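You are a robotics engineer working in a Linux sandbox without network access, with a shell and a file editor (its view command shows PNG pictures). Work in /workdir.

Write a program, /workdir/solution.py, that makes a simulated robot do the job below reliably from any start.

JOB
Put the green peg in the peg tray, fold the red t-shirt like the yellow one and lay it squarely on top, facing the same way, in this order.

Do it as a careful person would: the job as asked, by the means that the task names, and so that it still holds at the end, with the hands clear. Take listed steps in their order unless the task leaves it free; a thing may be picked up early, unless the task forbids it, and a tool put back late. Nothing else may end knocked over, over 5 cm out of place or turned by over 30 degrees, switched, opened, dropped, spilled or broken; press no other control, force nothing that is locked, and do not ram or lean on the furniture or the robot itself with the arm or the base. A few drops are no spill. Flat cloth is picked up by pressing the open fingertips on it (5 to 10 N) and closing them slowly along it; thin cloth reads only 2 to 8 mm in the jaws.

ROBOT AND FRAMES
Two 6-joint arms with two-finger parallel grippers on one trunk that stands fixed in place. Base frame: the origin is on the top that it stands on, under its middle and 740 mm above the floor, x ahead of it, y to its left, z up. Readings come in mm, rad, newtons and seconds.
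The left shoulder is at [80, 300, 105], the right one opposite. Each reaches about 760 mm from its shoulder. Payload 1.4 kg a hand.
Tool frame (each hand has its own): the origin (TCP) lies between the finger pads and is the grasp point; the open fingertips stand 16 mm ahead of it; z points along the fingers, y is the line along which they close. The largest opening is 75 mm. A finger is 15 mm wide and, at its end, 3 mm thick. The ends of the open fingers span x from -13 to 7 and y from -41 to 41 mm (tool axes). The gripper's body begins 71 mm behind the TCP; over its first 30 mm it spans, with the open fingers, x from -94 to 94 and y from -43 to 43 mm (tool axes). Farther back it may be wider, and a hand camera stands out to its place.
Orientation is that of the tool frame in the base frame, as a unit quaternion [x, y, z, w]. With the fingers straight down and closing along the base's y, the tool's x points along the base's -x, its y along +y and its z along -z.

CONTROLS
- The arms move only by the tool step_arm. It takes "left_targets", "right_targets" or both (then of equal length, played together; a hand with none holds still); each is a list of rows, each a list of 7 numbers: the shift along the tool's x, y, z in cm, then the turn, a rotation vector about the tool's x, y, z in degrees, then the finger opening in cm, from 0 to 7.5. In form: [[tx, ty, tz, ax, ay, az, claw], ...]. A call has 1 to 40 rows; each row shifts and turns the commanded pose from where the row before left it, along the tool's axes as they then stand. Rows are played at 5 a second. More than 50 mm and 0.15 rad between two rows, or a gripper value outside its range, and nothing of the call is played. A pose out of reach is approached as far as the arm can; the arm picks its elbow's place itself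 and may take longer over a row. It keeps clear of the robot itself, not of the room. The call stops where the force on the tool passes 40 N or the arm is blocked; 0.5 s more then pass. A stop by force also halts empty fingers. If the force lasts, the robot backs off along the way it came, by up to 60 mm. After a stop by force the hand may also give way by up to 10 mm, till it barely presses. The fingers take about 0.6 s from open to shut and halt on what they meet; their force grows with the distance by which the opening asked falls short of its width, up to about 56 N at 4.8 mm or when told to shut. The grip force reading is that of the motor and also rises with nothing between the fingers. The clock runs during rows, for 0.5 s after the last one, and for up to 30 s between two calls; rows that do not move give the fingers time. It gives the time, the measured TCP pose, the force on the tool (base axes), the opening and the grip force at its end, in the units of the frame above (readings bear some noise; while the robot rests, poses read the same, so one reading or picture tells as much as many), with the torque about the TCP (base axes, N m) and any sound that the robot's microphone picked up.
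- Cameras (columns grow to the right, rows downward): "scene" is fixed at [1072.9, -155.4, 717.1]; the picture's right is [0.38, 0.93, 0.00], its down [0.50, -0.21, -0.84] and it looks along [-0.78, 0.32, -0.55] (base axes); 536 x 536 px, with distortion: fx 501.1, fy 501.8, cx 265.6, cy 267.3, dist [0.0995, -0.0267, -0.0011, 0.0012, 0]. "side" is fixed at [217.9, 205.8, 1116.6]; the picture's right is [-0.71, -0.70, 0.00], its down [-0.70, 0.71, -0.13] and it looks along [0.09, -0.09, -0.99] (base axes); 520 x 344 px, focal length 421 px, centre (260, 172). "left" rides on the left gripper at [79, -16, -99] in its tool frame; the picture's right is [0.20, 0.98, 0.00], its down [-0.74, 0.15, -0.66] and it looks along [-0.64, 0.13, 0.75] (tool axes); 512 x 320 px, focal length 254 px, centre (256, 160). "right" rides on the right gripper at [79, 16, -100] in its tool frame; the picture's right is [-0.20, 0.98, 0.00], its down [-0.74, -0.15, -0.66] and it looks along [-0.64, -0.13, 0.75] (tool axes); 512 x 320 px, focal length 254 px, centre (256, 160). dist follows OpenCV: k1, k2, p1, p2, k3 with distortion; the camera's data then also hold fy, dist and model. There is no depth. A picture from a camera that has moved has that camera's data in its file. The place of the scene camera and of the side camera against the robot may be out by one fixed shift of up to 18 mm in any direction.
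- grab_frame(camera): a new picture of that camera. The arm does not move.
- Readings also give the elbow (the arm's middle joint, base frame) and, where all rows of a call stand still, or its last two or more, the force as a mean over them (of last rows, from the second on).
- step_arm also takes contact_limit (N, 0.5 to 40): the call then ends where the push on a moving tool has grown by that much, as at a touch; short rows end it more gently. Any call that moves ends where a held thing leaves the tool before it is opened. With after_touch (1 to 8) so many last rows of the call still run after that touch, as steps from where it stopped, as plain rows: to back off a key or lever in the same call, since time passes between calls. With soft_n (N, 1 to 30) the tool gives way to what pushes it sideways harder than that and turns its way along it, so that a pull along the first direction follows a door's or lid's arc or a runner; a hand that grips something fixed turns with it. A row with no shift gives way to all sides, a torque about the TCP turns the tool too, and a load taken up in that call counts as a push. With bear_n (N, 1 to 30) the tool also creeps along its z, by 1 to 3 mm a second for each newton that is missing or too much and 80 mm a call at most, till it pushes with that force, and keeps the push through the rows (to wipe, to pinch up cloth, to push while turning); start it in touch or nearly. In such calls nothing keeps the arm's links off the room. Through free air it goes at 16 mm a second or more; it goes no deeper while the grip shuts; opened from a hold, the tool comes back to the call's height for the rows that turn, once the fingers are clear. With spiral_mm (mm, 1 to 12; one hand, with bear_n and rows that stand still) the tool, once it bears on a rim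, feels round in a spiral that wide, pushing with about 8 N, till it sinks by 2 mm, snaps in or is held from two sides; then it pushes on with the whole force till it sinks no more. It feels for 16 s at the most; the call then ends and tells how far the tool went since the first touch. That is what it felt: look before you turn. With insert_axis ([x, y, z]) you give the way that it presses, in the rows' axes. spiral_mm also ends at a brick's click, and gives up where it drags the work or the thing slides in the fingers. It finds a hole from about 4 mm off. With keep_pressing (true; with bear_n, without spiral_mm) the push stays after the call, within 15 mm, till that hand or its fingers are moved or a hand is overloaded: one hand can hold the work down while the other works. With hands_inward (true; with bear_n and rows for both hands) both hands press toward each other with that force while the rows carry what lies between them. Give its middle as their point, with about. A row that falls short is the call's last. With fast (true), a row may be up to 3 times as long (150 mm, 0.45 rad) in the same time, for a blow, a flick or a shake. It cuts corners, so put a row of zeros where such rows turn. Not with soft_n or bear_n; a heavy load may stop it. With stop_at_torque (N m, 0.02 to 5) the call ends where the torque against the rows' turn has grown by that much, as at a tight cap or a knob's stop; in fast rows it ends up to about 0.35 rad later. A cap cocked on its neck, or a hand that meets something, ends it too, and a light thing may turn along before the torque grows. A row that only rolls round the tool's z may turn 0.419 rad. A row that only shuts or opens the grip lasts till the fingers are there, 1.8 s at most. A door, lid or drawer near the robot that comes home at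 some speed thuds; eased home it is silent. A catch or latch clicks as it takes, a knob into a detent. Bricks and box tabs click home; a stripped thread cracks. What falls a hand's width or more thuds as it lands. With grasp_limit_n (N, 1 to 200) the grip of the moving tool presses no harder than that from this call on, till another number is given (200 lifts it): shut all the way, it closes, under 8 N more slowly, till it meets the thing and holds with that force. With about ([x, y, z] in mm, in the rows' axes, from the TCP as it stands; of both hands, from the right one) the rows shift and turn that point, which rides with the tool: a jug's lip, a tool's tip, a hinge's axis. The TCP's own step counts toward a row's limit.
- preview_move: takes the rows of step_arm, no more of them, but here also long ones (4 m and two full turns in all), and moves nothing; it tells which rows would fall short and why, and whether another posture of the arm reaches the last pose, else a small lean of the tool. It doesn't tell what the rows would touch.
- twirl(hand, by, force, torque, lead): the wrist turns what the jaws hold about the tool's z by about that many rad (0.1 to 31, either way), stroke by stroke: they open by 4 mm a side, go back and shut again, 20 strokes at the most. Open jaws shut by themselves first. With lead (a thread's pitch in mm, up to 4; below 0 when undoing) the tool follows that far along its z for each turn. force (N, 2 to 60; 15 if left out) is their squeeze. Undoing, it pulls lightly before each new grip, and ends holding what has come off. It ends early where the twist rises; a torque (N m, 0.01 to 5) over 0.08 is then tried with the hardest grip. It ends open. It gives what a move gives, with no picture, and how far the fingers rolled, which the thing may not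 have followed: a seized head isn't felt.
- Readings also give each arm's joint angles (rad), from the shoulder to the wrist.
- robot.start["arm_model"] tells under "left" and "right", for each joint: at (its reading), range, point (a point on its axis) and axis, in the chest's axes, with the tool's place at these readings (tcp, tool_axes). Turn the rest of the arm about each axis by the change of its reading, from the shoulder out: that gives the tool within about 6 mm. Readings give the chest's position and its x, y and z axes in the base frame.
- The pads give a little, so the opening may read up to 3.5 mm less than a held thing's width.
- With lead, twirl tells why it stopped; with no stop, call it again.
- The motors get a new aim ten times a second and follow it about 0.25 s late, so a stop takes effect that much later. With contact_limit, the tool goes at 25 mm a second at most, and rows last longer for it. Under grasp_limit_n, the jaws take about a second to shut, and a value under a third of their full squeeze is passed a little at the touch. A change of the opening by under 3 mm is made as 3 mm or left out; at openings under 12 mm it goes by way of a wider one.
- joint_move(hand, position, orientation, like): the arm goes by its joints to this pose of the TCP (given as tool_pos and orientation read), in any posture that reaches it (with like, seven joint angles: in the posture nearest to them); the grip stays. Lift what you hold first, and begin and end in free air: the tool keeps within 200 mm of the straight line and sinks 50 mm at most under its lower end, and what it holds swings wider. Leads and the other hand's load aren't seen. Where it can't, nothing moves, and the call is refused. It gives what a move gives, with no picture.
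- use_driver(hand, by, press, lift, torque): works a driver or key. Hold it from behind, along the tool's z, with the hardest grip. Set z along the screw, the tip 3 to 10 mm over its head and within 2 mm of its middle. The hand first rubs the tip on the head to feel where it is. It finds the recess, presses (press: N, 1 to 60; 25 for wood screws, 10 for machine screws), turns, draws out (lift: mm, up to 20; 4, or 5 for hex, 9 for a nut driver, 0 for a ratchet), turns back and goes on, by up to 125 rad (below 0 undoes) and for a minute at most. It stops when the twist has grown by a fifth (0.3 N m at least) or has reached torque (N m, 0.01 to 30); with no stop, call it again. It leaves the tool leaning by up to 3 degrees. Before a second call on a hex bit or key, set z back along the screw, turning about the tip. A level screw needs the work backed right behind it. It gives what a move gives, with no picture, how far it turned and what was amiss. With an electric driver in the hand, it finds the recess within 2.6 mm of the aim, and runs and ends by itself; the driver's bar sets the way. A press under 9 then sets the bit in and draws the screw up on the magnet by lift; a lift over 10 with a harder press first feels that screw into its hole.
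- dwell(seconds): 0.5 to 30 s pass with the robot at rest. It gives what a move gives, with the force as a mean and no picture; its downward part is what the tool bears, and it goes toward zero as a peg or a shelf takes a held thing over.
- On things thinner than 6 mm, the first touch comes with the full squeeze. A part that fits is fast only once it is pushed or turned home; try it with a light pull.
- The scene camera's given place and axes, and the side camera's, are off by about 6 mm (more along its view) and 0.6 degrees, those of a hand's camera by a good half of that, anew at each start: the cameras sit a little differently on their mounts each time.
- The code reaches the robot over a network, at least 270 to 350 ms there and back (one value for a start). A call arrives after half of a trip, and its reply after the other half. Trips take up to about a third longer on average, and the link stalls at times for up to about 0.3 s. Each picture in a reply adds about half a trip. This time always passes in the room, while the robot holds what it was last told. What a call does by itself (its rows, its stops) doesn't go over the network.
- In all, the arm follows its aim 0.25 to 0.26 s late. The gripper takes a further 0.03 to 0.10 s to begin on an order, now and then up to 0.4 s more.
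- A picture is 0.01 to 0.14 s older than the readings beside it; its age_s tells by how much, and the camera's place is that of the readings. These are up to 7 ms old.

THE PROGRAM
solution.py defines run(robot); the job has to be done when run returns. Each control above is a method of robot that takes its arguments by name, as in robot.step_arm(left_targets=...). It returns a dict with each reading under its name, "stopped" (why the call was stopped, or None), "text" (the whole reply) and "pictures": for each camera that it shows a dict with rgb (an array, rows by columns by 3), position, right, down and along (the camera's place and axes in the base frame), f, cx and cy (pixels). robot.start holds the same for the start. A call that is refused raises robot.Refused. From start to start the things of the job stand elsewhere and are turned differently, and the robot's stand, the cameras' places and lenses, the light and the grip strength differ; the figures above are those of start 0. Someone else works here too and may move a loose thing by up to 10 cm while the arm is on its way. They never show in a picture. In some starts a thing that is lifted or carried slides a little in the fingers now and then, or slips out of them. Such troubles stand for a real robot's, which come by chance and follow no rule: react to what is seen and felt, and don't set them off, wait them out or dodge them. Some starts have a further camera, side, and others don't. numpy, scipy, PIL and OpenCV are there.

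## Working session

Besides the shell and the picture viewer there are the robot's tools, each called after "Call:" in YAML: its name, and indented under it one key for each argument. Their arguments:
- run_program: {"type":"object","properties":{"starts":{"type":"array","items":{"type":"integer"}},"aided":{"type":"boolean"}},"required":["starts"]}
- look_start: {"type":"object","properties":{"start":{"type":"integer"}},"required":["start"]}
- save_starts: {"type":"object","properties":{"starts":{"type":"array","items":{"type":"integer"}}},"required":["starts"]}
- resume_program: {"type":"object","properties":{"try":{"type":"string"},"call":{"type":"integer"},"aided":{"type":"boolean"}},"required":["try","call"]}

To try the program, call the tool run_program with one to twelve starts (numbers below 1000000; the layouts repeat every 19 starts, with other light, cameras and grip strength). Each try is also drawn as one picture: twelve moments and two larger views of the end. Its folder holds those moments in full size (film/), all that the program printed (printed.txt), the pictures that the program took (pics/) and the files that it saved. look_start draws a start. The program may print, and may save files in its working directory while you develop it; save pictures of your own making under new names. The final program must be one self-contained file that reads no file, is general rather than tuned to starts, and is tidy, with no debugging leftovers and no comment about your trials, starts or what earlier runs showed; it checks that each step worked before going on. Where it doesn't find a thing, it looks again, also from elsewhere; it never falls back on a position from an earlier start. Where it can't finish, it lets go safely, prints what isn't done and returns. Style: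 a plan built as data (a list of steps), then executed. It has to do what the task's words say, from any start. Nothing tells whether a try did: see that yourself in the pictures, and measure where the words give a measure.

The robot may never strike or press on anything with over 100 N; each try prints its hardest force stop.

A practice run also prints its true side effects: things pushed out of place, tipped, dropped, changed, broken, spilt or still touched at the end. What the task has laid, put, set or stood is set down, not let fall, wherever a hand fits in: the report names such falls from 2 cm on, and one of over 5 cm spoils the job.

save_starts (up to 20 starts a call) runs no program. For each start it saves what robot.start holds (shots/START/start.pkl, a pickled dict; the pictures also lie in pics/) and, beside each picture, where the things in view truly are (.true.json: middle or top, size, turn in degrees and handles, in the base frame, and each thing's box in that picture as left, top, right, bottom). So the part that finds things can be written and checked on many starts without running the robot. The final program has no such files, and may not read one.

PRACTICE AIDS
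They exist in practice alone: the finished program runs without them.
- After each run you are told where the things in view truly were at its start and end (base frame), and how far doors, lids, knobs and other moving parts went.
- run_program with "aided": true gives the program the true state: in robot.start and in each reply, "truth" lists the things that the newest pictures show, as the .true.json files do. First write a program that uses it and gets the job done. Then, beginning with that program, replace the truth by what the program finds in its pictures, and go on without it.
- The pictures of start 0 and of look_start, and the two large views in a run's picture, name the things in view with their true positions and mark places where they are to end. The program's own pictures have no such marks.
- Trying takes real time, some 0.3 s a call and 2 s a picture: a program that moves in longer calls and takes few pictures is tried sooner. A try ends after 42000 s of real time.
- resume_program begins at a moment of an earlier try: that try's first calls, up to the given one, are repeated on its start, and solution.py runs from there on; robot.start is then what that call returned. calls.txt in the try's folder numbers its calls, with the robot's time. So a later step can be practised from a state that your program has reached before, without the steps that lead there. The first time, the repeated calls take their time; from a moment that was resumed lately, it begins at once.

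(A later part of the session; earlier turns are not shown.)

```bash
cd /workdir; cat src/1_kin.py src/2_arms.py
```

```text
"""Put the green peg in its tray, then fold the red t-shirt and lay it on the pile.

Lengths are in mm.  All places are in the table's frame: the base frame turned so that ALONG runs
along the table's front edge, toward the pile, and INWARD away from that edge.  A hand's place is
that of its fingertips.
"""
import itertools
import math
import re
from collections import namedtuple

import cv2
import numpy as np
from scipy import ndimage
from scipy.spatial.transform import Rotation

# ---------------------------------------------------------------------------------- geometry

ALONG, INWARD, UP = np.eye(3)
FLAT = np.array([1.0, 1.0, 0.0])


def at(x, y, z=0.0):
    return np.array([x, y, z], float)


def length(vector):
    return float(np.linalg.norm(vector))


def unit(vector):
    return vector / max(length(vector), 1e-9)


def toward(angle):
    return at(math.cos(angle), math.sin(angle))


def bearing(vector):
    return math.atan2(vector[1], vector[0])


def left_of(vector):
    return at(-vector[1], vector[0])


def turned(angle):
    return np.column_stack([toward(angle), left_of(toward(angle)), UP])


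def wrapped(angle, period=2 * math.pi):
    return (angle + period / 2) % period - period / 2


# -------------------------------------------------------------------------------- kinematics

HANDS = ("left", "right")
MOUNT_ANGLE = math.pi / 4
TO_TABLE = turned(-MOUNT_ANGLE)
FOOT = {"left": TO_TABLE @ at(60, 300), "right": TO_TABLE @ at(60, -300)}
POLE = unit(TO_TABLE @ at(-0.28, 0, 1))
TIP = at(-3, 0, 16)
SHOULDER_OUT, SHOULDER_UP, UPPER_ARM, FOREARM, FOREARM_BEND = 20.0, 105.0, 264.0, 252.2, 0.2402
WRIST, HAND, CRANK = 74.0, 166.3 + TIP[2], 44.0 + TIP[0]
LOW = np.array([-2.5 - MOUNT_ANGLE, -1.53, 0.30, -1.535, -1.535, -2.059])
HIGH = np.array([2.5 - MOUNT_ANGLE, 2.05, 3.05, 1.535, 1.535, 2.059])
PARKED = {"left": np.array([0.55, -0.55, 1.9, 1.0, 0, 0]), "right": np.array([-1.45, -0.45, 1.8, 1.0, 0, 0])}

# Balls that cover a hand (tool axes) and, after them, the links behind it.
HAND_BALLS = np.array([[79, 0, -99], [30, 0, -120], [-44, 0, -105], [-70, 0, -88], [-20, 0, -45], [-44, 0, -166]]) - TIP
RADII = np.array([24, 18, 50, 40, 28, 45, 40, 48, 40, 42, 45, 55, 45.0])


def chain(hand, joints):
    """Fingertip places, tool axes and covering balls for rows of (pan, shoulder, elbow, pitch, yaw, roll)."""
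    pan, lift, bend, pitch, yaw, roll = np.atleast_2d(joints).T[:, :, None]
    out, side = np.cos(pan) * ALONG + np.sin(pan) * INWARD, np.cos(pan) * INWARD - np.sin(pan) * ALONG

    def ray(angle):
        return np.sin(angle) * out + np.cos(angle) * UP

    shoulder = FOOT[hand] + SHOULDER_UP * UP + SHOULDER_OUT * out
    elbow = shoulder + UPPER_ARM * ray(lift)
    wrist = elbow + FOREARM * ray(lift + bend - FOREARM_BEND)
    link, belly = ray(lift + bend + pitch), ray(lift + bend + pitch + math.pi / 2)
    knuckle = wrist + WRIST * link
    z, flank = np.cos(yaw) * link + np.sin(yaw) * side, np.cos(yaw) * side - np.sin(yaw) * link
    x, y = np.cos(roll) * belly + np.sin(roll) * flank, np.cos(roll) * flank - np.sin(roll) * belly
    tips, axes = knuckle + HAND * z + CRANK * x, np.stack([x, y, z], 2)
    links = [knuckle - 55 * belly, wrist, wrist - 35 * belly, (2 * wrist + elbow) / 3, (wrist + 2 * elbow) / 3,
             elbow, (elbow + shoulder) / 2]
    balls = np.concatenate([tips[:, None] + np.einsum("nij,kj->nki", axes, HAND_BALLS), np.stack(links, 1)], 1)
    return tips, axes, balls


def pose_of(hand, joints):
    tips, axes, _ = chain(hand, joints)
    return tips[0], axes[0]


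def reach_with(hand, tip, wrists):
    """Joints that bring the fingertips to tip with each row of (slope, yaw, roll), and the spans they need."""
    slope, yaw, roll = wrists.T
    ahead = WRIST + HAND * np.cos(yaw) - CRANK * np.sin(roll) * np.sin(yaw)
    aside = HAND * np.sin(yaw) + CRANK * np.sin(roll) * np.cos(yaw)
    offset = (tip - FOOT[hand]) * FLAT
    swing = np.arcsin(np.clip(aside / max(length(offset), 1.0), -0.99, 0.99))
    out = length(offset) * np.cos(swing) - SHOULDER_OUT - ahead * np.sin(slope) - CRANK * np.cos(roll) * np.cos(slope)
    up = tip[2] - SHOULDER_UP - ahead * np.cos(slope) + CRANK * np.cos(roll) * np.sin(slope)
    span = np.hypot(out, up)
    cosine = np.clip((span ** 2 - UPPER_ARM ** 2 - FOREARM ** 2) / (2 * UPPER_ARM * FOREARM), -0.999, 0.9999)
    bend = np.arccos(cosine) + FOREARM_BEND
    lift = np.arctan2(out, up) - np.arctan2(FOREARM * np.sqrt(1 - cosine ** 2), UPPER_ARM + FOREARM * cosine)
    return np.stack([bearing(offset) - swing, lift, bend, slope - lift - bend, yaw, roll], 1), span


def joints_for(hand, tip, axes):
    x, _, z = axes.T
    out = unit((tip - HAND * z - CRANK * x - FOOT[hand]) * FLAT)
    slope = wrapped(math.atan2(z @ out, z[2]) - 2.5) + 2.5
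    belly = math.cos(slope) * out - math.sin(slope) * UP
    yaw = math.asin(np.clip(z @ left_of(out), -1, 1))
    roll = math.atan2(x @ np.cross(z, belly), x @ belly)
    return reach_with(hand, tip, np.array([[slope, yaw, roll]]))[0][0]


# A hand's goal: where its fingertips go, and wishes (line in the tool, its direction, weight) for its attitude.
Goal = namedtuple("Goal", "tip wishes")
CLOSING, FINGERS = np.eye(3)[1:]


def gripping(tip, closing, pointing=-UP):
    """The goal with the fingers pointing that way and both fingertips level on the line of closing."""
    return Goal(tip, [(CLOSING, closing, at(4, 4, 30)), (FINGERS, unit(pointing), 2.0)])


def strain(hand, goal, wrists, boxes):
    """How far each candidate wrist misses the wishes, the joint ranges and the room it needs; and its balls."""
    joints, span = reach_with(hand, goal.tip, wrists)
    _, axes, balls = chain(hand, joints)
    near = balls[:, :9]
    terms = [weight * (axes @ line - direction) for line, direction, weight in goal.wishes]
    terms.append(0.6 * np.maximum(0, span - 498)[:, None])
    terms.append(60 * np.maximum(0, np.maximum(LOW + 0.1 - joints, joints - HIGH + 0.1)))
    girth = np.interp(balls[:, :, 2], (130, 190), (78, 62))
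    overlaps = [RADII + 5 - balls[:, :, 2], RADII + girth - np.linalg.norm(np.cross(balls, POLE), axis=2)]
    for other, foot in FOOT.items():
        count, room = (6, 80) if other == hand else (9, 70)
        overlaps.append(RADII[:count] + room - np.linalg.norm((balls[:, :count] - foot) * FLAT, axis=2))
    for box in boxes:
        outside = np.abs((near - box.centre * FLAT) @ turned(box.angle)) - at(*np.divide(box.size, 2), box.centre[2])
        overlaps.append(RADII[:9] + 5 - np.linalg.norm(np.maximum(0, outside), axis=2))
    return np.concatenate(terms + [0.3 * np.maximum(0, overlap) for overlap in overlaps], 1), balls


def solve(goals, start, boxes, idle=None, keep=0.25):
    """The posture near start that best meets the hands' goals, and its remaining strain."""
    first = np.concatenate([[start[hand][1:4].sum(), *start[hand][4:]] for hand in goals])
    count = len(first)
    resting = [chain(hand, joints)[2] for hand, joints in (idle or {}).items()]

    def residuals(wrists):
        terms, bodies = [keep * (wrists - first)], list(resting)
        for index, (hand, goal) in enumerate(goals.items()):
            term, balls = strain(hand, goal, wrists[:, 3 * index:3 * index + 3], boxes)
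            terms.append(term)
            bodies.append(balls)
        if len(bodies) == 2:
            gaps = np.linalg.norm(bodies[0][:, :, None] - bodies[1][:, None], axis=3) - RADII[:, None] - RADII
            terms.append(0.15 * np.maximum(0, 35 - gaps).reshape(len(wrists), -1))
        return np.concatenate(terms, 1)

    wrists, probes = first, np.vstack([np.zeros(count), 1e-5 * np.eye(count)])
    for _ in range(30):
        rows = residuals(wrists + probes)
        slopes = (rows[1:] - rows[0]) / 1e-5
        step = -np.linalg.solve(slopes @ slopes.T + 0.3 * np.eye(count), slopes @ rows[0])
        trials = wrists + np.outer([0, 1, 0.5, 0.25, 0.1, 0.03], step * min(1, 0.5 / (np.abs(step).max() + 1e-9)))
        costs = (residuals(trials) ** 2).sum(1)
        wrists = trials[costs.argmin()]
        if costs.min() > costs[0] - 1e-3:
            break
    posture = {hand: reach_with(hand, goal.tip, wrists[None, 3 * index:3 * index + 3])[0][0]
               for index, (hand, goal) in enumerate(goals.items())}
    return posture, float((residuals(wrists[None])[0, count:] ** 2).sum())


def solve_afresh(hand, goal, boxes):
    """One arm's best joints for a goal, from whichever way round the wrist gets there."""
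    slope = 2.9 - max(0.0, goal.tip[2] - 100) / 250
    seeds = reach_with(hand, goal.tip, np.array([[slope, 0, roll] for roll in (-1.4, 0, 1.4)]))[0]
    return min((solve({hand: goal}, {hand: seed}, boxes, keep=0.02) for seed in seeds), key=lambda found: found[1])


# ------------------------------------------------------------------------------------ motion

FRICTION = np.radians([0.45, 0.8, 0.9, 2.2, 2.0, 1.3])
SAG = np.radians([0, 0.3, -0.2, 0.6, 0, 0])
STIFFNESS = 1000.0 * np.array([80, 80, 80, 10, 10, 10])
FULL_STEP, FULL_TURN, MOST_ROWS, WATCHED_ROWS = 46.0, 0.14, 40, 14
CLEAR_HEIGHT, HOLDING = 115.0, 0.7

# A stretch of motion: postures to pass, the finger opening at its end, and the longest step of a row.
Leg = namedtuple("Leg", "postures opening step rows", defaults=(FULL_STEP, 1))


class Setback(Exception):
    """A step did not go as planned; the scene has to be looked at again."""


def pressing(posture, force):
    """The aim at which the soft joints make the fingertips bear straight down with force."""
    aims = {}
    for hand, joints in posture.items():
        heights = chain(hand, joints + np.vstack([np.zeros(6), 1e-4 * np.eye(6)]))[0][:, 2]
        aims[hand] = joints - force * (heights[1:] - heights[0]) / 1e-4 / STIFFNESS
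    return aims


def paced(aims, leg):
    """Poses along the joint aims, for each hand, spaced evenly and no farther apart than the leg allows."""
    knots = np.arange(len(aims))
    fine = np.linspace(0, knots[-1], 16 * knots[-1] + 1)

    def between(hand, places):
        joints = np.array([aim[hand] for aim in aims])
        return chain(hand, np.stack([np.interp(places, knots, column) for column in joints.T], 1))[:2]

    effort = np.full(len(fine) - 1, 1e-6)
    for hand in aims[0]:
        tips, axes = between(hand, fine)
        turns = np.arccos(np.clip((np.einsum("nij,nij->n", axes[1:], axes[:-1]) - 1) / 2, -1, 1))
        shifts = np.linalg.norm(np.diff(tips, axis=0), axis=1)
        effort = np.maximum(effort, np.maximum(shifts / leg.step, turns / (FULL_TURN * max(1, leg.step / FULL_STEP))))
    total = np.concatenate([[0], np.cumsum(effort)])
    marks = np.linspace(0, total[-1], max(math.ceil(total[-1]), leg.rows) + 1)[1:]
    return {hand: list(zip(*between(hand, np.interp(marks, total, fine)))) for hand in aims[0]}


def rejoining(pose, step):
    """Two steps that lead from a pose to one of a path."""
    turn = Rotation.from_matrix(pose[1].T @ step[1]).as_rotvec()
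    return [(pose[0] + part * (step[0] - pose[0]), pose[1] @ Rotation.from_rotvec(part * turn).as_matrix(), step[2])
            for part in (1 / 3, 2 / 3)]


class Arms:
    """Plans and plays the arms' moves, aiming each joint ahead by what its friction holds back."""

    def __init__(self, robot):
        self.robot, self.reading, self.boxes = robot, robot.start, []
        self.aim = {hand: self.pose(hand) for hand in HANDS}
        self.claw = {hand: min(75.0, self.opening(hand)) for hand in HANDS}
        self.lead = {hand: np.array([FRICTION - SAG, -FRICTION - SAG]) for hand in HANDS}

    def pose(self, hand):
        axes = TO_TABLE @ Rotation.from_quat(self.reading[hand + "_orientation"]).as_matrix()
        return TO_TABLE @ self.reading[hand + "_tool_pos"] + axes @ TIP, axes

    def opening(self, hand):
        return self.reading[hand + "_opening"]

    def posture(self, hands=HANDS):
        return {hand: joints_for(hand, *self.pose(hand)) for hand in hands}

    def through(self, posture, stations, idle=None):
        """The postures that meet each station's goals in turn, from posture on, and their mean strain."""
        if idle is None:
            idle = self.posture([hand for hand in HANDS if hand not in posture])
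        postures, total = [], 0.0
        for goals in stations:
            posture, cost = solve(goals, posture, self.boxes, idle)
            postures.append(posture)
            total += cost
        return postures, total / len(stations)

    def shifted(self, posture, shift):
        """The posture with the fingertips moved by shift (one for all, or one a hand) in the same attitude."""
        goals = {}
        for hand, joints in posture.items():
            tip, axes = pose_of(hand, joints)
            goals[hand] = Goal(tip + (shift[hand] if isinstance(shift, dict) else shift),
                               [(CLOSING, axes[:, 1], at(8, 8, 30)), (FINGERS, axes[:, 2], 4.0)])
        return self.through(posture, [goals])[0][0]

    def raised(self, posture, height=CLEAR_HEIGHT):
        return self.shifted(posture, {hand: UP * max(0.0, height - pose_of(hand, joints)[0][2])
                                      for hand, joints in posture.items()})

    def travel(self, posture, opening):
        """Go to posture from above, over everything on the table."""
        way = [self.raised(self.posture(posture)), self.raised(posture), self.shifted(posture, 12 * UP)]
        self.move([Leg(way[:1], None), Leg(way[1:], opening), Leg([posture], opening, 12)], learn=True)

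    def park(self):
        if any(np.abs(joints - PARKED[hand]).max() > 0.15 for hand, joints in self.posture().items()):
            self.move([Leg([self.raised(self.posture()), PARKED], None)])

    def move(self, legs, learn=False, **options):
        """Play the legs; with learn, note how far the joints trail their aims at the end."""
        hands = list(legs[0].postures[0])
        posture = self.posture(hands)
        aims = [{hand: joints_for(hand, *self.aim[hand]) for hand in hands}]
        lead = {hand: aims[0][hand] - posture[hand] for hand in hands}
        run_up = {hand: np.zeros(6) for hand in hands}
        claw, paths = dict(self.claw), {hand: [] for hand in hands}
        for leg in legs:
            aims = aims[-1:]
            for following in leg.postures:
                for hand in hands:
                    change = following[hand] - posture[hand]
                    run_up[hand] = change + np.where(change * run_up[hand] >= 0, run_up[hand], 0)
                    lead[hand] = np.select([change > 0.002, change < -0.002], self.lead[hand], lead[hand])
                posture = following
                aims.append({hand: np.clip(posture[hand] + lead[hand], LOW + 0.01, HIGH - 0.01) for hand in hands})
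            for hand, poses in paced(aims, leg).items():
                openings = np.linspace(claw[hand], claw[hand] if leg.opening is None else leg.opening, len(poses) + 1)
                paths[hand] += [(*pose, opening) for pose, opening in zip(poses, openings[1:])]
                claw[hand] = openings[-1]
        self.play(paths, fast=any(leg.step > FULL_STEP for leg in legs), **options)
        for hand, joints in self.posture(hands if learn else []).items():
            for known, moved in zip(self.lead[hand], (run_up[hand] > 0.03, run_up[hand] < -0.03)):
                known[moved] += 0.6 * np.clip(aims[-1][hand] - joints - known, -FRICTION, FRICTION)[moved]

    def rows(self, hand, path):
        rows = []
        for tip, axes, opening in path:
            last_tip, last_axes = self.aim[hand]
            shift = last_axes.T @ (tip - axes @ TIP - last_tip) + TIP
            turn = Rotation.from_matrix(last_axes.T @ axes).as_rotvec(degrees=True)
            rows.append([*(shift / 10).tolist(), *turn.tolist(), float(opening) / 10])
            self.aim[hand], self.claw[hand] = (tip, axes), opening
        return rows

    def play(self, paths, most=MOST_ROWS, **options):
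        """Play each hand's poses in calls of at most so many rows; a thing that only shifts in the fingers does not end them."""
        while any(paths.values()):
            count = max(map(len, paths.values()))
            done = math.ceil(count / math.ceil(count / most))
            rows = {hand + "_targets": self.rows(hand, path[:done]) for hand, path in paths.items()}
            try:
                self.reading = self.robot.step_arm(**rows, **options)
            except self.robot.Refused as refusal:
                self.reading = dict(self.robot.dwell(seconds=0.5), stopped=str(refusal))
            stopped = self.reading["stopped"]
            if stopped or "out of reach" in self.reading["text"]:
                self.aim.update({hand: self.pose(hand) for hand in paths})
                shifted = re.search(r"row (\d+).*left the tool", stopped or "")
                if not shifted or min(map(self.opening, paths)) < HOLDING:
                    raise Setback(stopped or "a pose was out of reach")
                done = int(shifted[1]) - 1
            paths = {hand: path[done:] for hand, path in paths.items()}
            if stopped:
                paths = {hand: rejoining(self.aim[hand], path[0]) + path for hand, path in paths.items()}
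```

```bash
cd /workdir; cat src/3_see.py
```

```text
# ------------------------------------------------------------------------------------ vision

CELL, GRID_CORNER, GRID_SHAPE = 2.0, at(-230, -500), (390, 620)

# Colours as (least hue, greatest hue, least saturation), measured against the bare table.
HUES = {"red": (-35, 25, 0.27), "brown": (22, 62, 0.17), "yellow": (58, 100, 0.21), "green": (100, 178, 0.13),
        "blue": (190, 280, 0.17)}
TRAY_COLOURS = ("brown", "blue", "green")
COLLAR = 57.0

# A rectangular thing: the middle of its top, the bearing of its length, and (length, width).
Box = namedtuple("Box", "centre angle size")


def cell_of(point):
    return np.round((point - GRID_CORNER)[..., :2] / CELL).astype(int)


def place_of(cells):
    return GRID_CORNER + CELL * np.asarray(cells, float) @ np.eye(2, 3)


GRID = place_of(np.dstack(np.indices(GRID_SHAPE)[::-1]))


def window(field, point, half):
    """The part of a map that lies within half cells of point; zero beyond the map."""
    column, row = cell_of(point)
    return cv2.warpAffine(field, np.float32([[1, 0, half - column], [0, 1, half - row]]), (2 * half + 1,) * 2)


class View:
    """A picture, with what is needed to lay it out as a map of the table."""

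    def __init__(self, camera, picture, arms, white=np.array([0.06, 0.16, 5.0]), shift=0.0):
        self.picture = picture
        self.position = TO_TABLE @ picture["position"] + shift
        self.axes = TO_TABLE @ np.column_stack([picture[name] for name in ("right", "down", "along")])
        logs = np.log(cv2.GaussianBlur(np.float32(picture["rgb"]), (0, 0), 0.7) + 4)
        self.tones = np.dstack([logs[..., 0] - logs[..., 1], logs[..., 1] - logs[..., 2], logs.mean(2)])
        self.clear = self.unhidden(camera, arms)
        self.white = self.table_tone(white)

    def pixels(self, points):
        x, y, depth = np.moveaxis((points - self.position) @ self.axes, -1, 0)
        x, y = x / np.maximum(depth, 1), y / np.maximum(depth, 1)
        if "dist" in self.picture:
            k1, k2, p1, p2, k3 = self.picture["dist"]
            square = np.minimum(x * x + y * y, 1.5)
            gain = 1 + square * (k1 + square * (k2 + square * k3))
            x, y = (x * gain + 2 * p1 * x * y + p2 * (square + 2 * x * x),
                    y * gain + 2 * p2 * x * y + p1 * (square + 2 * y * y))
        focal = self.picture["f"]
        pixels = np.stack([self.picture["cx"] + focal * x, self.picture["cy"] + self.picture.get("fy", focal) * y], -1)
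        return np.where(depth[..., None] > 1, np.clip(pixels - 0.5, -5000, 5000), -5000).astype(np.float32)

    def unhidden(self, camera, arms):
        """Which pixels the robot itself does not cover."""
        clear = np.ones(self.tones.shape[:2], np.uint8)
        balls = [(height * POLE, 45 if height < 40 else 16) for height in range(20, 900, 20)]
        for hand, joints in arms.posture().items():
            tip, axes = arms.pose(hand)
            if hand == camera:
                gap = arms.opening(hand) / 2
                solids = [[(x, side * y, z) for z, xs, ys in ((3, (-13, 13), (gap - 3, gap + 7)),
                                                              (-40, (-20, 22), (gap - 3, gap + 22)),
                                                              (-75, (-20, 22), (gap - 3, gap + 27)))
                           for x in xs for y in ys] for side in (-1, 1)]
                solids.append([(x, y, z) for x in (-60, 14) for y in (-52, 52) for z in (-70, -95)])
                for solid in solids:
                    cv2.fillConvexPoly(clear, cv2.convexHull(np.int32(self.pixels(tip + solid @ axes.T))), 0)
            else:
                balls += list(zip(chain(hand, joints)[2][0], RADII))
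                balls += [(tip + axes @ at(0, side * arms.opening(hand) / 2, -20), 20) for side in (-1, 1)]
            balls += [(FOOT[hand] + height * UP, 55) for height in (30, 100, 170)]
        rows, columns = np.indices(clear.shape)[:, 1::3, 1::3]
        rays = np.dstack([columns - self.picture["cx"], rows - self.picture["cy"], np.full(rows.shape, self.picture["f"])])
        rays = rays @ self.axes.T / np.linalg.norm(rays, axis=2, keepdims=True)
        centres, radii = (np.array(column) for column in zip(*balls))
        tangents = np.sqrt(np.maximum(1, ((centres - self.position) ** 2).sum(1) - (radii + 12) ** 2))
        free = np.uint8((rays @ (centres - self.position).T < tangents).all(2))
        return clear * cv2.resize(free, clear.shape[::-1], interpolation=cv2.INTER_NEAREST)

    def sample(self, height):
        """The tones on the level plane at height, and where they are known."""
        pixels = self.pixels(GRID + height * UP)
        return cv2.remap(self.tones, pixels, None, cv2.INTER_LINEAR), cv2.remap(self.clear, pixels, None, cv2.INTER_NEAREST)

    def table_tone(self, usual):
        """The tone of the bare table, or the usual one where too little of it shows."""
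        tones, known = self.sample(0)
        pale = tones[(known > 0) & (np.abs(tones[..., 0]) < 0.25) & (np.abs(tones[..., 1] - 0.12) < 0.32)
                     & (np.abs(GRID[..., 1] + 80) < 250)]
        return np.median(pale[pale[:, 2] >= np.median(pale[:, 2])], 0) if len(pale) > 400 else usual

    def map(self, colours, height):
        """Evidence for the colours on the plane at height: 1 where seen, -1 where not, 0 where unknown."""
        tones, known = self.sample(height)
        a, b, _ = np.moveaxis(tones - self.white, -1, 0)
        hue, saturation = (np.degrees(np.arctan2(b, a)) + 60) % 360 - 60, np.hypot(a, b)
        strength = np.max([saturation / least * ((hue > low) & (hue < high))
                           for low, high, least in map(HUES.get, colours)], 0)
        return np.float32(np.clip(4 * (strength - 1), -1, 1) * known)

    def collar(self, near, up, reach):
        """The middle of the collar's round seam near a point, and how clearly it shows (0 to 1)."""
        angles, steps = np.linspace(-1.3, 1.3, 60), np.arange(-reach, reach + 1, CELL)
        arc = np.outer(-np.cos(angles), up) + np.outer(np.sin(angles), left_of(up))
        centres = (near + steps[:, None, None] * up + steps[:, None] * left_of(up)).reshape(-1, 3)

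        def ring(radius):
            light = cv2.remap(self.tones[..., 2], self.pixels(centres[:, None] + radius * arc), None, cv2.INTER_LINEAR)
            return ndimage.uniform_filter1d(light, 5, axis=1)

        flanks = np.array([[ring(radius + side) - ring(radius) for radius in COLLAR + np.array([-2, 0, 2])] for side in (-5, 5)])
        seam = (flanks.min(0) - 0.3 * np.ptp(flanks, axis=0)).max(0)
        scores = ndimage.gaussian_filter(np.clip(seam / 0.05, -0.3, 1).mean(1).reshape(len(steps), -1), 0.7).ravel()
        best = (scores - 0.1 * ((centres - near) ** 2).sum(1) / reach ** 2).argmax()
        return centres[best], float(scores[best])

    def front_edge(self):
        """How far inward the table's front edge lies: where the bare top ends."""
        tones, known = self.sample(0)
        a, b, light = np.moveaxis(tones - self.white, -1, 0)
        bare = known * np.where((np.hypot(a, b) < 0.1) & (light > -0.45), 1.0, -1.0)
        rise = np.cumsum(bare[:, np.abs(GRID[0, :, 0] - 300) < 450].sum(1))
        sharpness = rise[20:] - 2 * rise[10:-10] + rise[:-20]
        return GRID[10 + sharpness[:GRID_SHAPE[0] // 3].argmax(), 0, 1] + CELL / 2


def agreement(field, pattern, slack):
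    """The shift of pattern, from the middle of field, at which both agree best, and how well (-1 to 1)."""
    overlap = cv2.matchTemplate(np.abs(field), np.abs(pattern), cv2.TM_CCORR)
    scores = cv2.matchTemplate(field, pattern, cv2.TM_CCORR) / (overlap + 0.05 * np.abs(pattern).sum() + 1e-6)
    shifts = CELL * (np.dstack(np.indices(scores.shape)[::-1]) - len(scores) // 2)
    best = np.unravel_index((scores - 0.02 * (shifts ** 2).sum(2) / slack ** 2).argmax(), scores.shape)
    return at(*shifts[best]), float(scores[best])


def fit_shape(field, corners, centre, angles, reach, slack=60.0, margin=12.0):
    """Where near centre, and at which of the angles, a polygon best matches a map; and how well."""
    half = int((np.linalg.norm(corners, axis=1).max() + margin) / CELL) + 2
    part, best = window(field, centre, half + int(reach / CELL)), None
    for angle in angles:
        inside = np.zeros((2 * half + 1,) * 2, np.uint8)
        cv2.fillPoly(inside, [np.int32(16 * (corners @ turned(angle)[:2, :2].T / CELL + half))], 1, shift=4)
        depth = ndimage.distance_transform_edt(inside) * CELL
        around = ndimage.distance_transform_edt(1 - inside) * CELL <= margin
        pattern = np.where(inside, np.where(depth <= margin, 1.0, 0.15), -1.0 * around)
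        shift, score = agreement(part, np.float32(pattern), slack)
        if best is None or score > best[2]:
            best = (place_of(cell_of(centre)) + shift + centre[2] * UP, angle, score)
    return best


def corners_of(size):
    return np.array([[1, 1], [-1, 1], [-1, -1], [1, -1]]) * np.divide(size, 2)


def blobs(field, least_area):
    """The outlines of the patches in a map, largest first; hidden cells count as the nearest known ones."""
    gap, nearest = ndimage.distance_transform_edt(field == 0, return_indices=True)
    mask = np.uint8((field[tuple(nearest)] > 0) & (gap < 25))
    mask = cv2.morphologyEx(cv2.morphologyEx(mask, cv2.MORPH_CLOSE, np.ones((3, 3))), cv2.MORPH_OPEN, np.ones((3, 3)))
    contours = sorted(cv2.findContours(mask, cv2.RETR_EXTERNAL, cv2.CHAIN_APPROX_NONE)[0], key=cv2.contourArea, reverse=True)
    return [evenly(place_of(contour[:, 0])) for contour in contours if cv2.contourArea(contour) * CELL ** 2 >= least_area]


def evenly(outline):
    """The closed outline, smoothed, with one point to a millimetre; it runs clockwise."""
    outline = ndimage.uniform_filter1d(outline, 3, axis=0, mode="wrap")
    arcs = np.concatenate([[0], np.cumsum(np.linalg.norm(outline - np.roll(outline, -1, 0), axis=1))])
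    return np.column_stack([np.interp(np.arange(arcs[-1]), arcs[:-1], column, period=arcs[-1]) for column in outline.T])


def stretch(outline, point, start, end):
    """The part of an outline from start to end millimetres on from point, which count clockwise."""
    nearest = np.linalg.norm(outline - point, axis=1).argmin()
    return outline[(nearest + np.arange(start, end, np.sign(end - start))) % len(outline)]


def line_through(points):
    """A point on the line that most of the points lie on, and its direction from the first to the last."""
    dx, dy, x, y = cv2.fitLine(np.float32(points[:, :2]), cv2.DIST_L1, 0, 0.01, 0.01).ravel()
    return at(x, y), at(dx, dy) * np.sign(at(dx, dy) @ (points[-1] - points[0]) or 1)


def crossing(outline, point, direction):
    """Where the line from point in a direction last leaves an outline."""
    aside = np.abs((outline - point) @ left_of(direction))
    return point + direction * ((outline[aside < aside.min() + 3] - point) @ direction).max()


def box_round(outline, height=0.0):
    centre, size, degrees = cv2.minAreaRect(np.float32(outline[:, :2]))
    angle = math.radians(degrees) + (math.pi / 2 if size[1] > size[0] else 0)
    return Box(at(*centre, height), wrapped(angle, math.pi), (max(size), min(size)))


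def farthest(outline, direction):
    """The end of an outline in a direction."""
    extent = outline @ unit(direction)
    ends = outline[extent > extent.max() - 3]
    return ends[np.linalg.norm(ends - outline[extent.argmax()], axis=1) < 25].mean(0)


def inward_at(outline, point, radius=45):
    """The direction from a point on an outline into the shape."""
    near = stretch(outline, point, -radius, radius)
    return unit(6 * left_of(unit(near[0] - near[-1])) + near.mean(0) - point)
```

```bash
cd /workdir; cat src/4_work.py
```

```text
# ------------------------------------------------------------------------- looking and taking

HOVER, PRESS = 42.0, 6.0
PEG_TOP, TRAY_TOP, PILE_TOP, PILE_RIM = 16.0, 30.0, 42.0, 33.0

# Where the fingers go down: their middle, the line along which they close, their opening, how far the hand moves
# while they close, so that one finger can stay where it is, the way they should point, and the tool axes found for it.
Pinch = namedtuple("Pinch", "point closing opening sweep pointing axes", defaults=(np.zeros(3), -UP, None))

# A place for each hand, with the turn since the pinch and the way the fingers point.  With a hinge, the hand may
# only swing about that line of the cloth.
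Station = namedtuple("Station", "places turn pointing hinge", defaults=(0.0, -UP, None))


def attitude(closing, pointing):
    tilt = np.cross(-UP, unit(pointing))
    upright = np.column_stack([left_of(closing), closing, -UP])
    return Rotation.from_rotvec(unit(tilt) * math.asin(min(1.0, length(tilt)))).as_matrix() @ upright


def goal_at(station, hand, pinch, miss):
    turn = turned(station.turn)
    wishes = list(zip(np.eye(3), attitude(turn @ pinch.closing, station.pointing).T, (1, 1, 1.5)))
    if station.hinge is not None:
        wishes.append((station.hinge @ pinch.axes, turn @ station.hinge, 3))
    return Goal(station.places[hand] + miss, wishes)


class Bench:
    """The robot at its table: looks at it, and takes hold of things where the hand cameras see them."""

    def __init__(self, robot):
        self.robot, self.arms = robot, Arms(robot)
        self.whites = {camera: View(camera, picture, self.arms).white
                       for camera, picture in robot.start["pictures"].items()}
        self.offset, self.views, self.edge = np.zeros(3), [], None
        self.misses = {hand: np.zeros(3) for hand in HANDS}
        self.pinches, self.posture, self.pending = {}, {}, []

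    def grab(self, camera):
        picture = self.robot.grab_frame(camera=camera)["pictures"][camera]
        view = View(camera, picture, self.arms, self.whites[camera], self.offset * (camera == "side"))
        self.whites[camera] = view.white
        return view

    def look(self):
        self.arms.park()
        self.views = [self.grab("side")]
        self.edge = self.views[0].front_edge()

    def map(self, colours, height, views=None):
        """The map from the first of the views that sees each cell; only what is on the table counts."""
        field = np.zeros(GRID_SHAPE, np.float32)
        for view in views or self.views:
            field = np.where(field == 0, view.map(colours, height), field)
        return np.where(GRID[..., 1] < self.edge - (20 if views else 0), np.float32(0 if views else -1), field)

    def find_box(self, colours, height, sizes):
        """The patch of these colours whose length and width lie within sizes."""
        field = self.map(colours, height)
        for outline in blobs(field, 0.5 * sizes[0][0] * sizes[1][0]):
            box = box_round(outline, height)
            if all(low <= side <= high for side, (low, high) in zip(box.size, sizes)):
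                centre, angle, _ = fit_shape(field, corners_of(box.size), box.centre,
                                             box.angle + np.radians(np.arange(-6, 7, 1.5)), 10)
                return Box(centre, angle, box.size)
        raise Setback("nothing %s of the right size is in view" % colours[0])

    def find_again(self, view, colours, box, slack=25.0):
        """The box as a hand camera sees it from close by."""
        centre, angle, score = fit_shape(self.map(colours, box.centre[2], [view]), corners_of(box.size), box.centre,
                                         box.angle + np.radians(np.arange(-12, 13, 2)), 50, slack)
        if score < 0.5:
            raise Setback("the %s thing is not where it was" % colours[0])
        return Box(centre, angle, box.size)

    def cloth(self, height=3.0):
        outlines = blobs(self.map(["red"], height), 8000)
        if not outlines:
            raise Setback("the red t-shirt is not in view")
        return outlines[0]

    def miss(self, hand, point, height, colour="red"):
        """How far from its place in the overview the hand's camera sees the cloth around point."""
        half, reach, view = 70, 22, self.grab(hand)
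        known = CELL * np.round(self.misses[hand] / CELL)
        seen = window(self.map([colour], height, [view]), point + known, half)
        spread = cv2.getGaussianKernel(2 * half + 1, 50 / CELL)
        shift, score = agreement(window(self.map([colour], height), point, half + reach),
                                 np.float32(seen * (spread @ spread.T)), 18.0)
        if score < 0.6:
            raise Setback("the cloth is not where it was")
        ray = point - view.position
        doubt = 1 / (1 + (1.3 * ray[2] / length(ray * FLAT)) ** 4)
        return known - shift + doubt * (shift @ unit(ray * FLAT)) * unit(ray * FLAT)

    def stance(self, pinches, route=()):
        """The posture for the pinches, and the pinches with the hands the way round that also suits the route."""
        arms, options, best = self.arms, [], None
        for hand, pinch in pinches.items():
            goals = [gripping(pinch.point, side * pinch.closing, pinch.pointing) for side in (1, -1)]
            options.append([(hand, goal, solve_afresh(hand, goal, arms.boxes)[0][hand]) for goal in goals])
        stations = [station for leg in route for station in leg.postures][1::2]
        for choice in itertools.product(*options):
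            goals = {hand: goal for hand, goal, _ in choice}
            posture = arms.through({hand: joints for hand, _, joints in choice}, [goals])[0][0]
            (posture,), cost = arms.through(posture, [goals])
            chosen = {hand: pinch._replace(closing=goals[hand].wishes[0][1], axes=pose_of(hand, posture[hand])[1])
                      for hand, pinch in pinches.items()}
            cost = 3 * cost + 0.1 * sum(joints[5] ** 2 for joints in posture.values())
            if stations and (best is None or cost < best[0]):
                cost += 2 * arms.through(posture, [{hand: goal_at(one, hand, pinch, 0) for hand, pinch in chosen.items()}
                                                   for one in stations])[1]
            if best is None or cost < best[0]:
                best = cost, posture, chosen
        return best[1:]

    def line_up(self, posture, opening, height, colour="red"):
        """Hover over the posture's places and find by how much each hand has to shift to be over them."""
        arms, points = self.arms, {hand: pose_of(hand, joints)[0] for hand, joints in posture.items()}
        arms.travel(arms.shifted(posture, {hand: self.misses[hand] + HOVER * UP for hand in posture}), opening)
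        self.misses.update({hand: self.miss(hand, point, height, colour) for hand, point in points.items()})
        return arms.shifted(posture, self.misses)

    def settle(self, posture, opening):
        """Bring the fingertips to just over the posture, correcting for where the joints come to rest."""
        arms = self.arms
        for height in (30, 20):
            arms.move([Leg([arms.shifted(posture, height * UP)], opening, 12)], learn=True)
            if all(length((arms.pose(hand)[0] - pose_of(hand, joints)[0]) * FLAT) < 3 for hand, joints in posture.items()):
                break

    def take(self, pinches, route, height=3.0):
        """Pinch the cloth so that it can be led along the route."""
        arms, opening = self.arms, max(pinch.opening for pinch in pinches.values())
        posture, self.pinches = self.stance(pinches, route)
        posture = self.line_up(posture, opening, height)
        closed = arms.shifted(posture, {hand: pinch.sweep for hand, pinch in pinches.items()})
        self.settle(posture, opening)
        arms.move([Leg([arms.shifted(posture, 8 * UP)], opening, 14), Leg([posture], opening, 9),
                   Leg([pressing(posture, PRESS - 1)], opening, 16), Leg([pressing(arms.shifted(closed, -5 * UP), PRESS - 1)], 0, rows=4)])
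        if min(map(arms.opening, pinches)) < HOLDING:
            raise Setback("the fingers closed on nothing")
        self.posture = closed
        self.pending = [Leg([arms.shifted(closed, 10 * UP)], 0)]

    def lead(self, route):
        """Take the hands along the route's stations."""
        legs, self.pending = self.pending, []
        for leg in route:
            stations = [{hand: goal_at(station, hand, pinch, self.misses[hand]) for hand, pinch in self.pinches.items()}
                        for station in leg.postures]
            legs.append(leg._replace(postures=self.arms.through(self.posture, stations)[0]))
            self.posture = legs[-1].postures[-1]
        self.arms.move(legs, most=WATCHED_ROWS)
        if route[-1].opening == 0 and min(map(self.arms.opening, self.pinches)) < HOLDING:
            raise Setback("the cloth slipped from the fingers")

    def release(self, last, brush=np.zeros(3), opening=40):
        """Open the fingers at the last station, moving along brush, and lift them away."""
        middle = sum(last.places.values()) / len(last.places)

        def moved(shift, apart=0):
            return [last._replace(places={hand: place + shift + unit(place - middle) * max(0, apart - length(place - middle))
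                                          for hand, place in last.places.items()})]

        try:
            self.lead([Leg(moved(0.4 * brush + UP), opening, rows=2), Leg(moved(brush + 14 * UP), opening, 25),
                       Leg(moved(1.2 * brush + 45 * UP) + moved(1.3 * brush + 100 * UP, 120), opening)])
        except Setback:
            self.let_go()

    def carry(self, pinches, route, brush=np.zeros(3), opening=40, height=3.0):
        self.take(pinches, route, height)
        self.lead(route)
        self.release(route[-1].postures[-1], brush, opening)

    def let_go(self):
        """Open the hands where they are, low enough that nothing falls, and clear them."""
        arms = self.arms
        posture = arms.posture()
        arms.move([Leg([arms.shifted(posture, 2 * UP)], 40, rows=3), Leg([arms.raised(posture)], 40, 30)])
```

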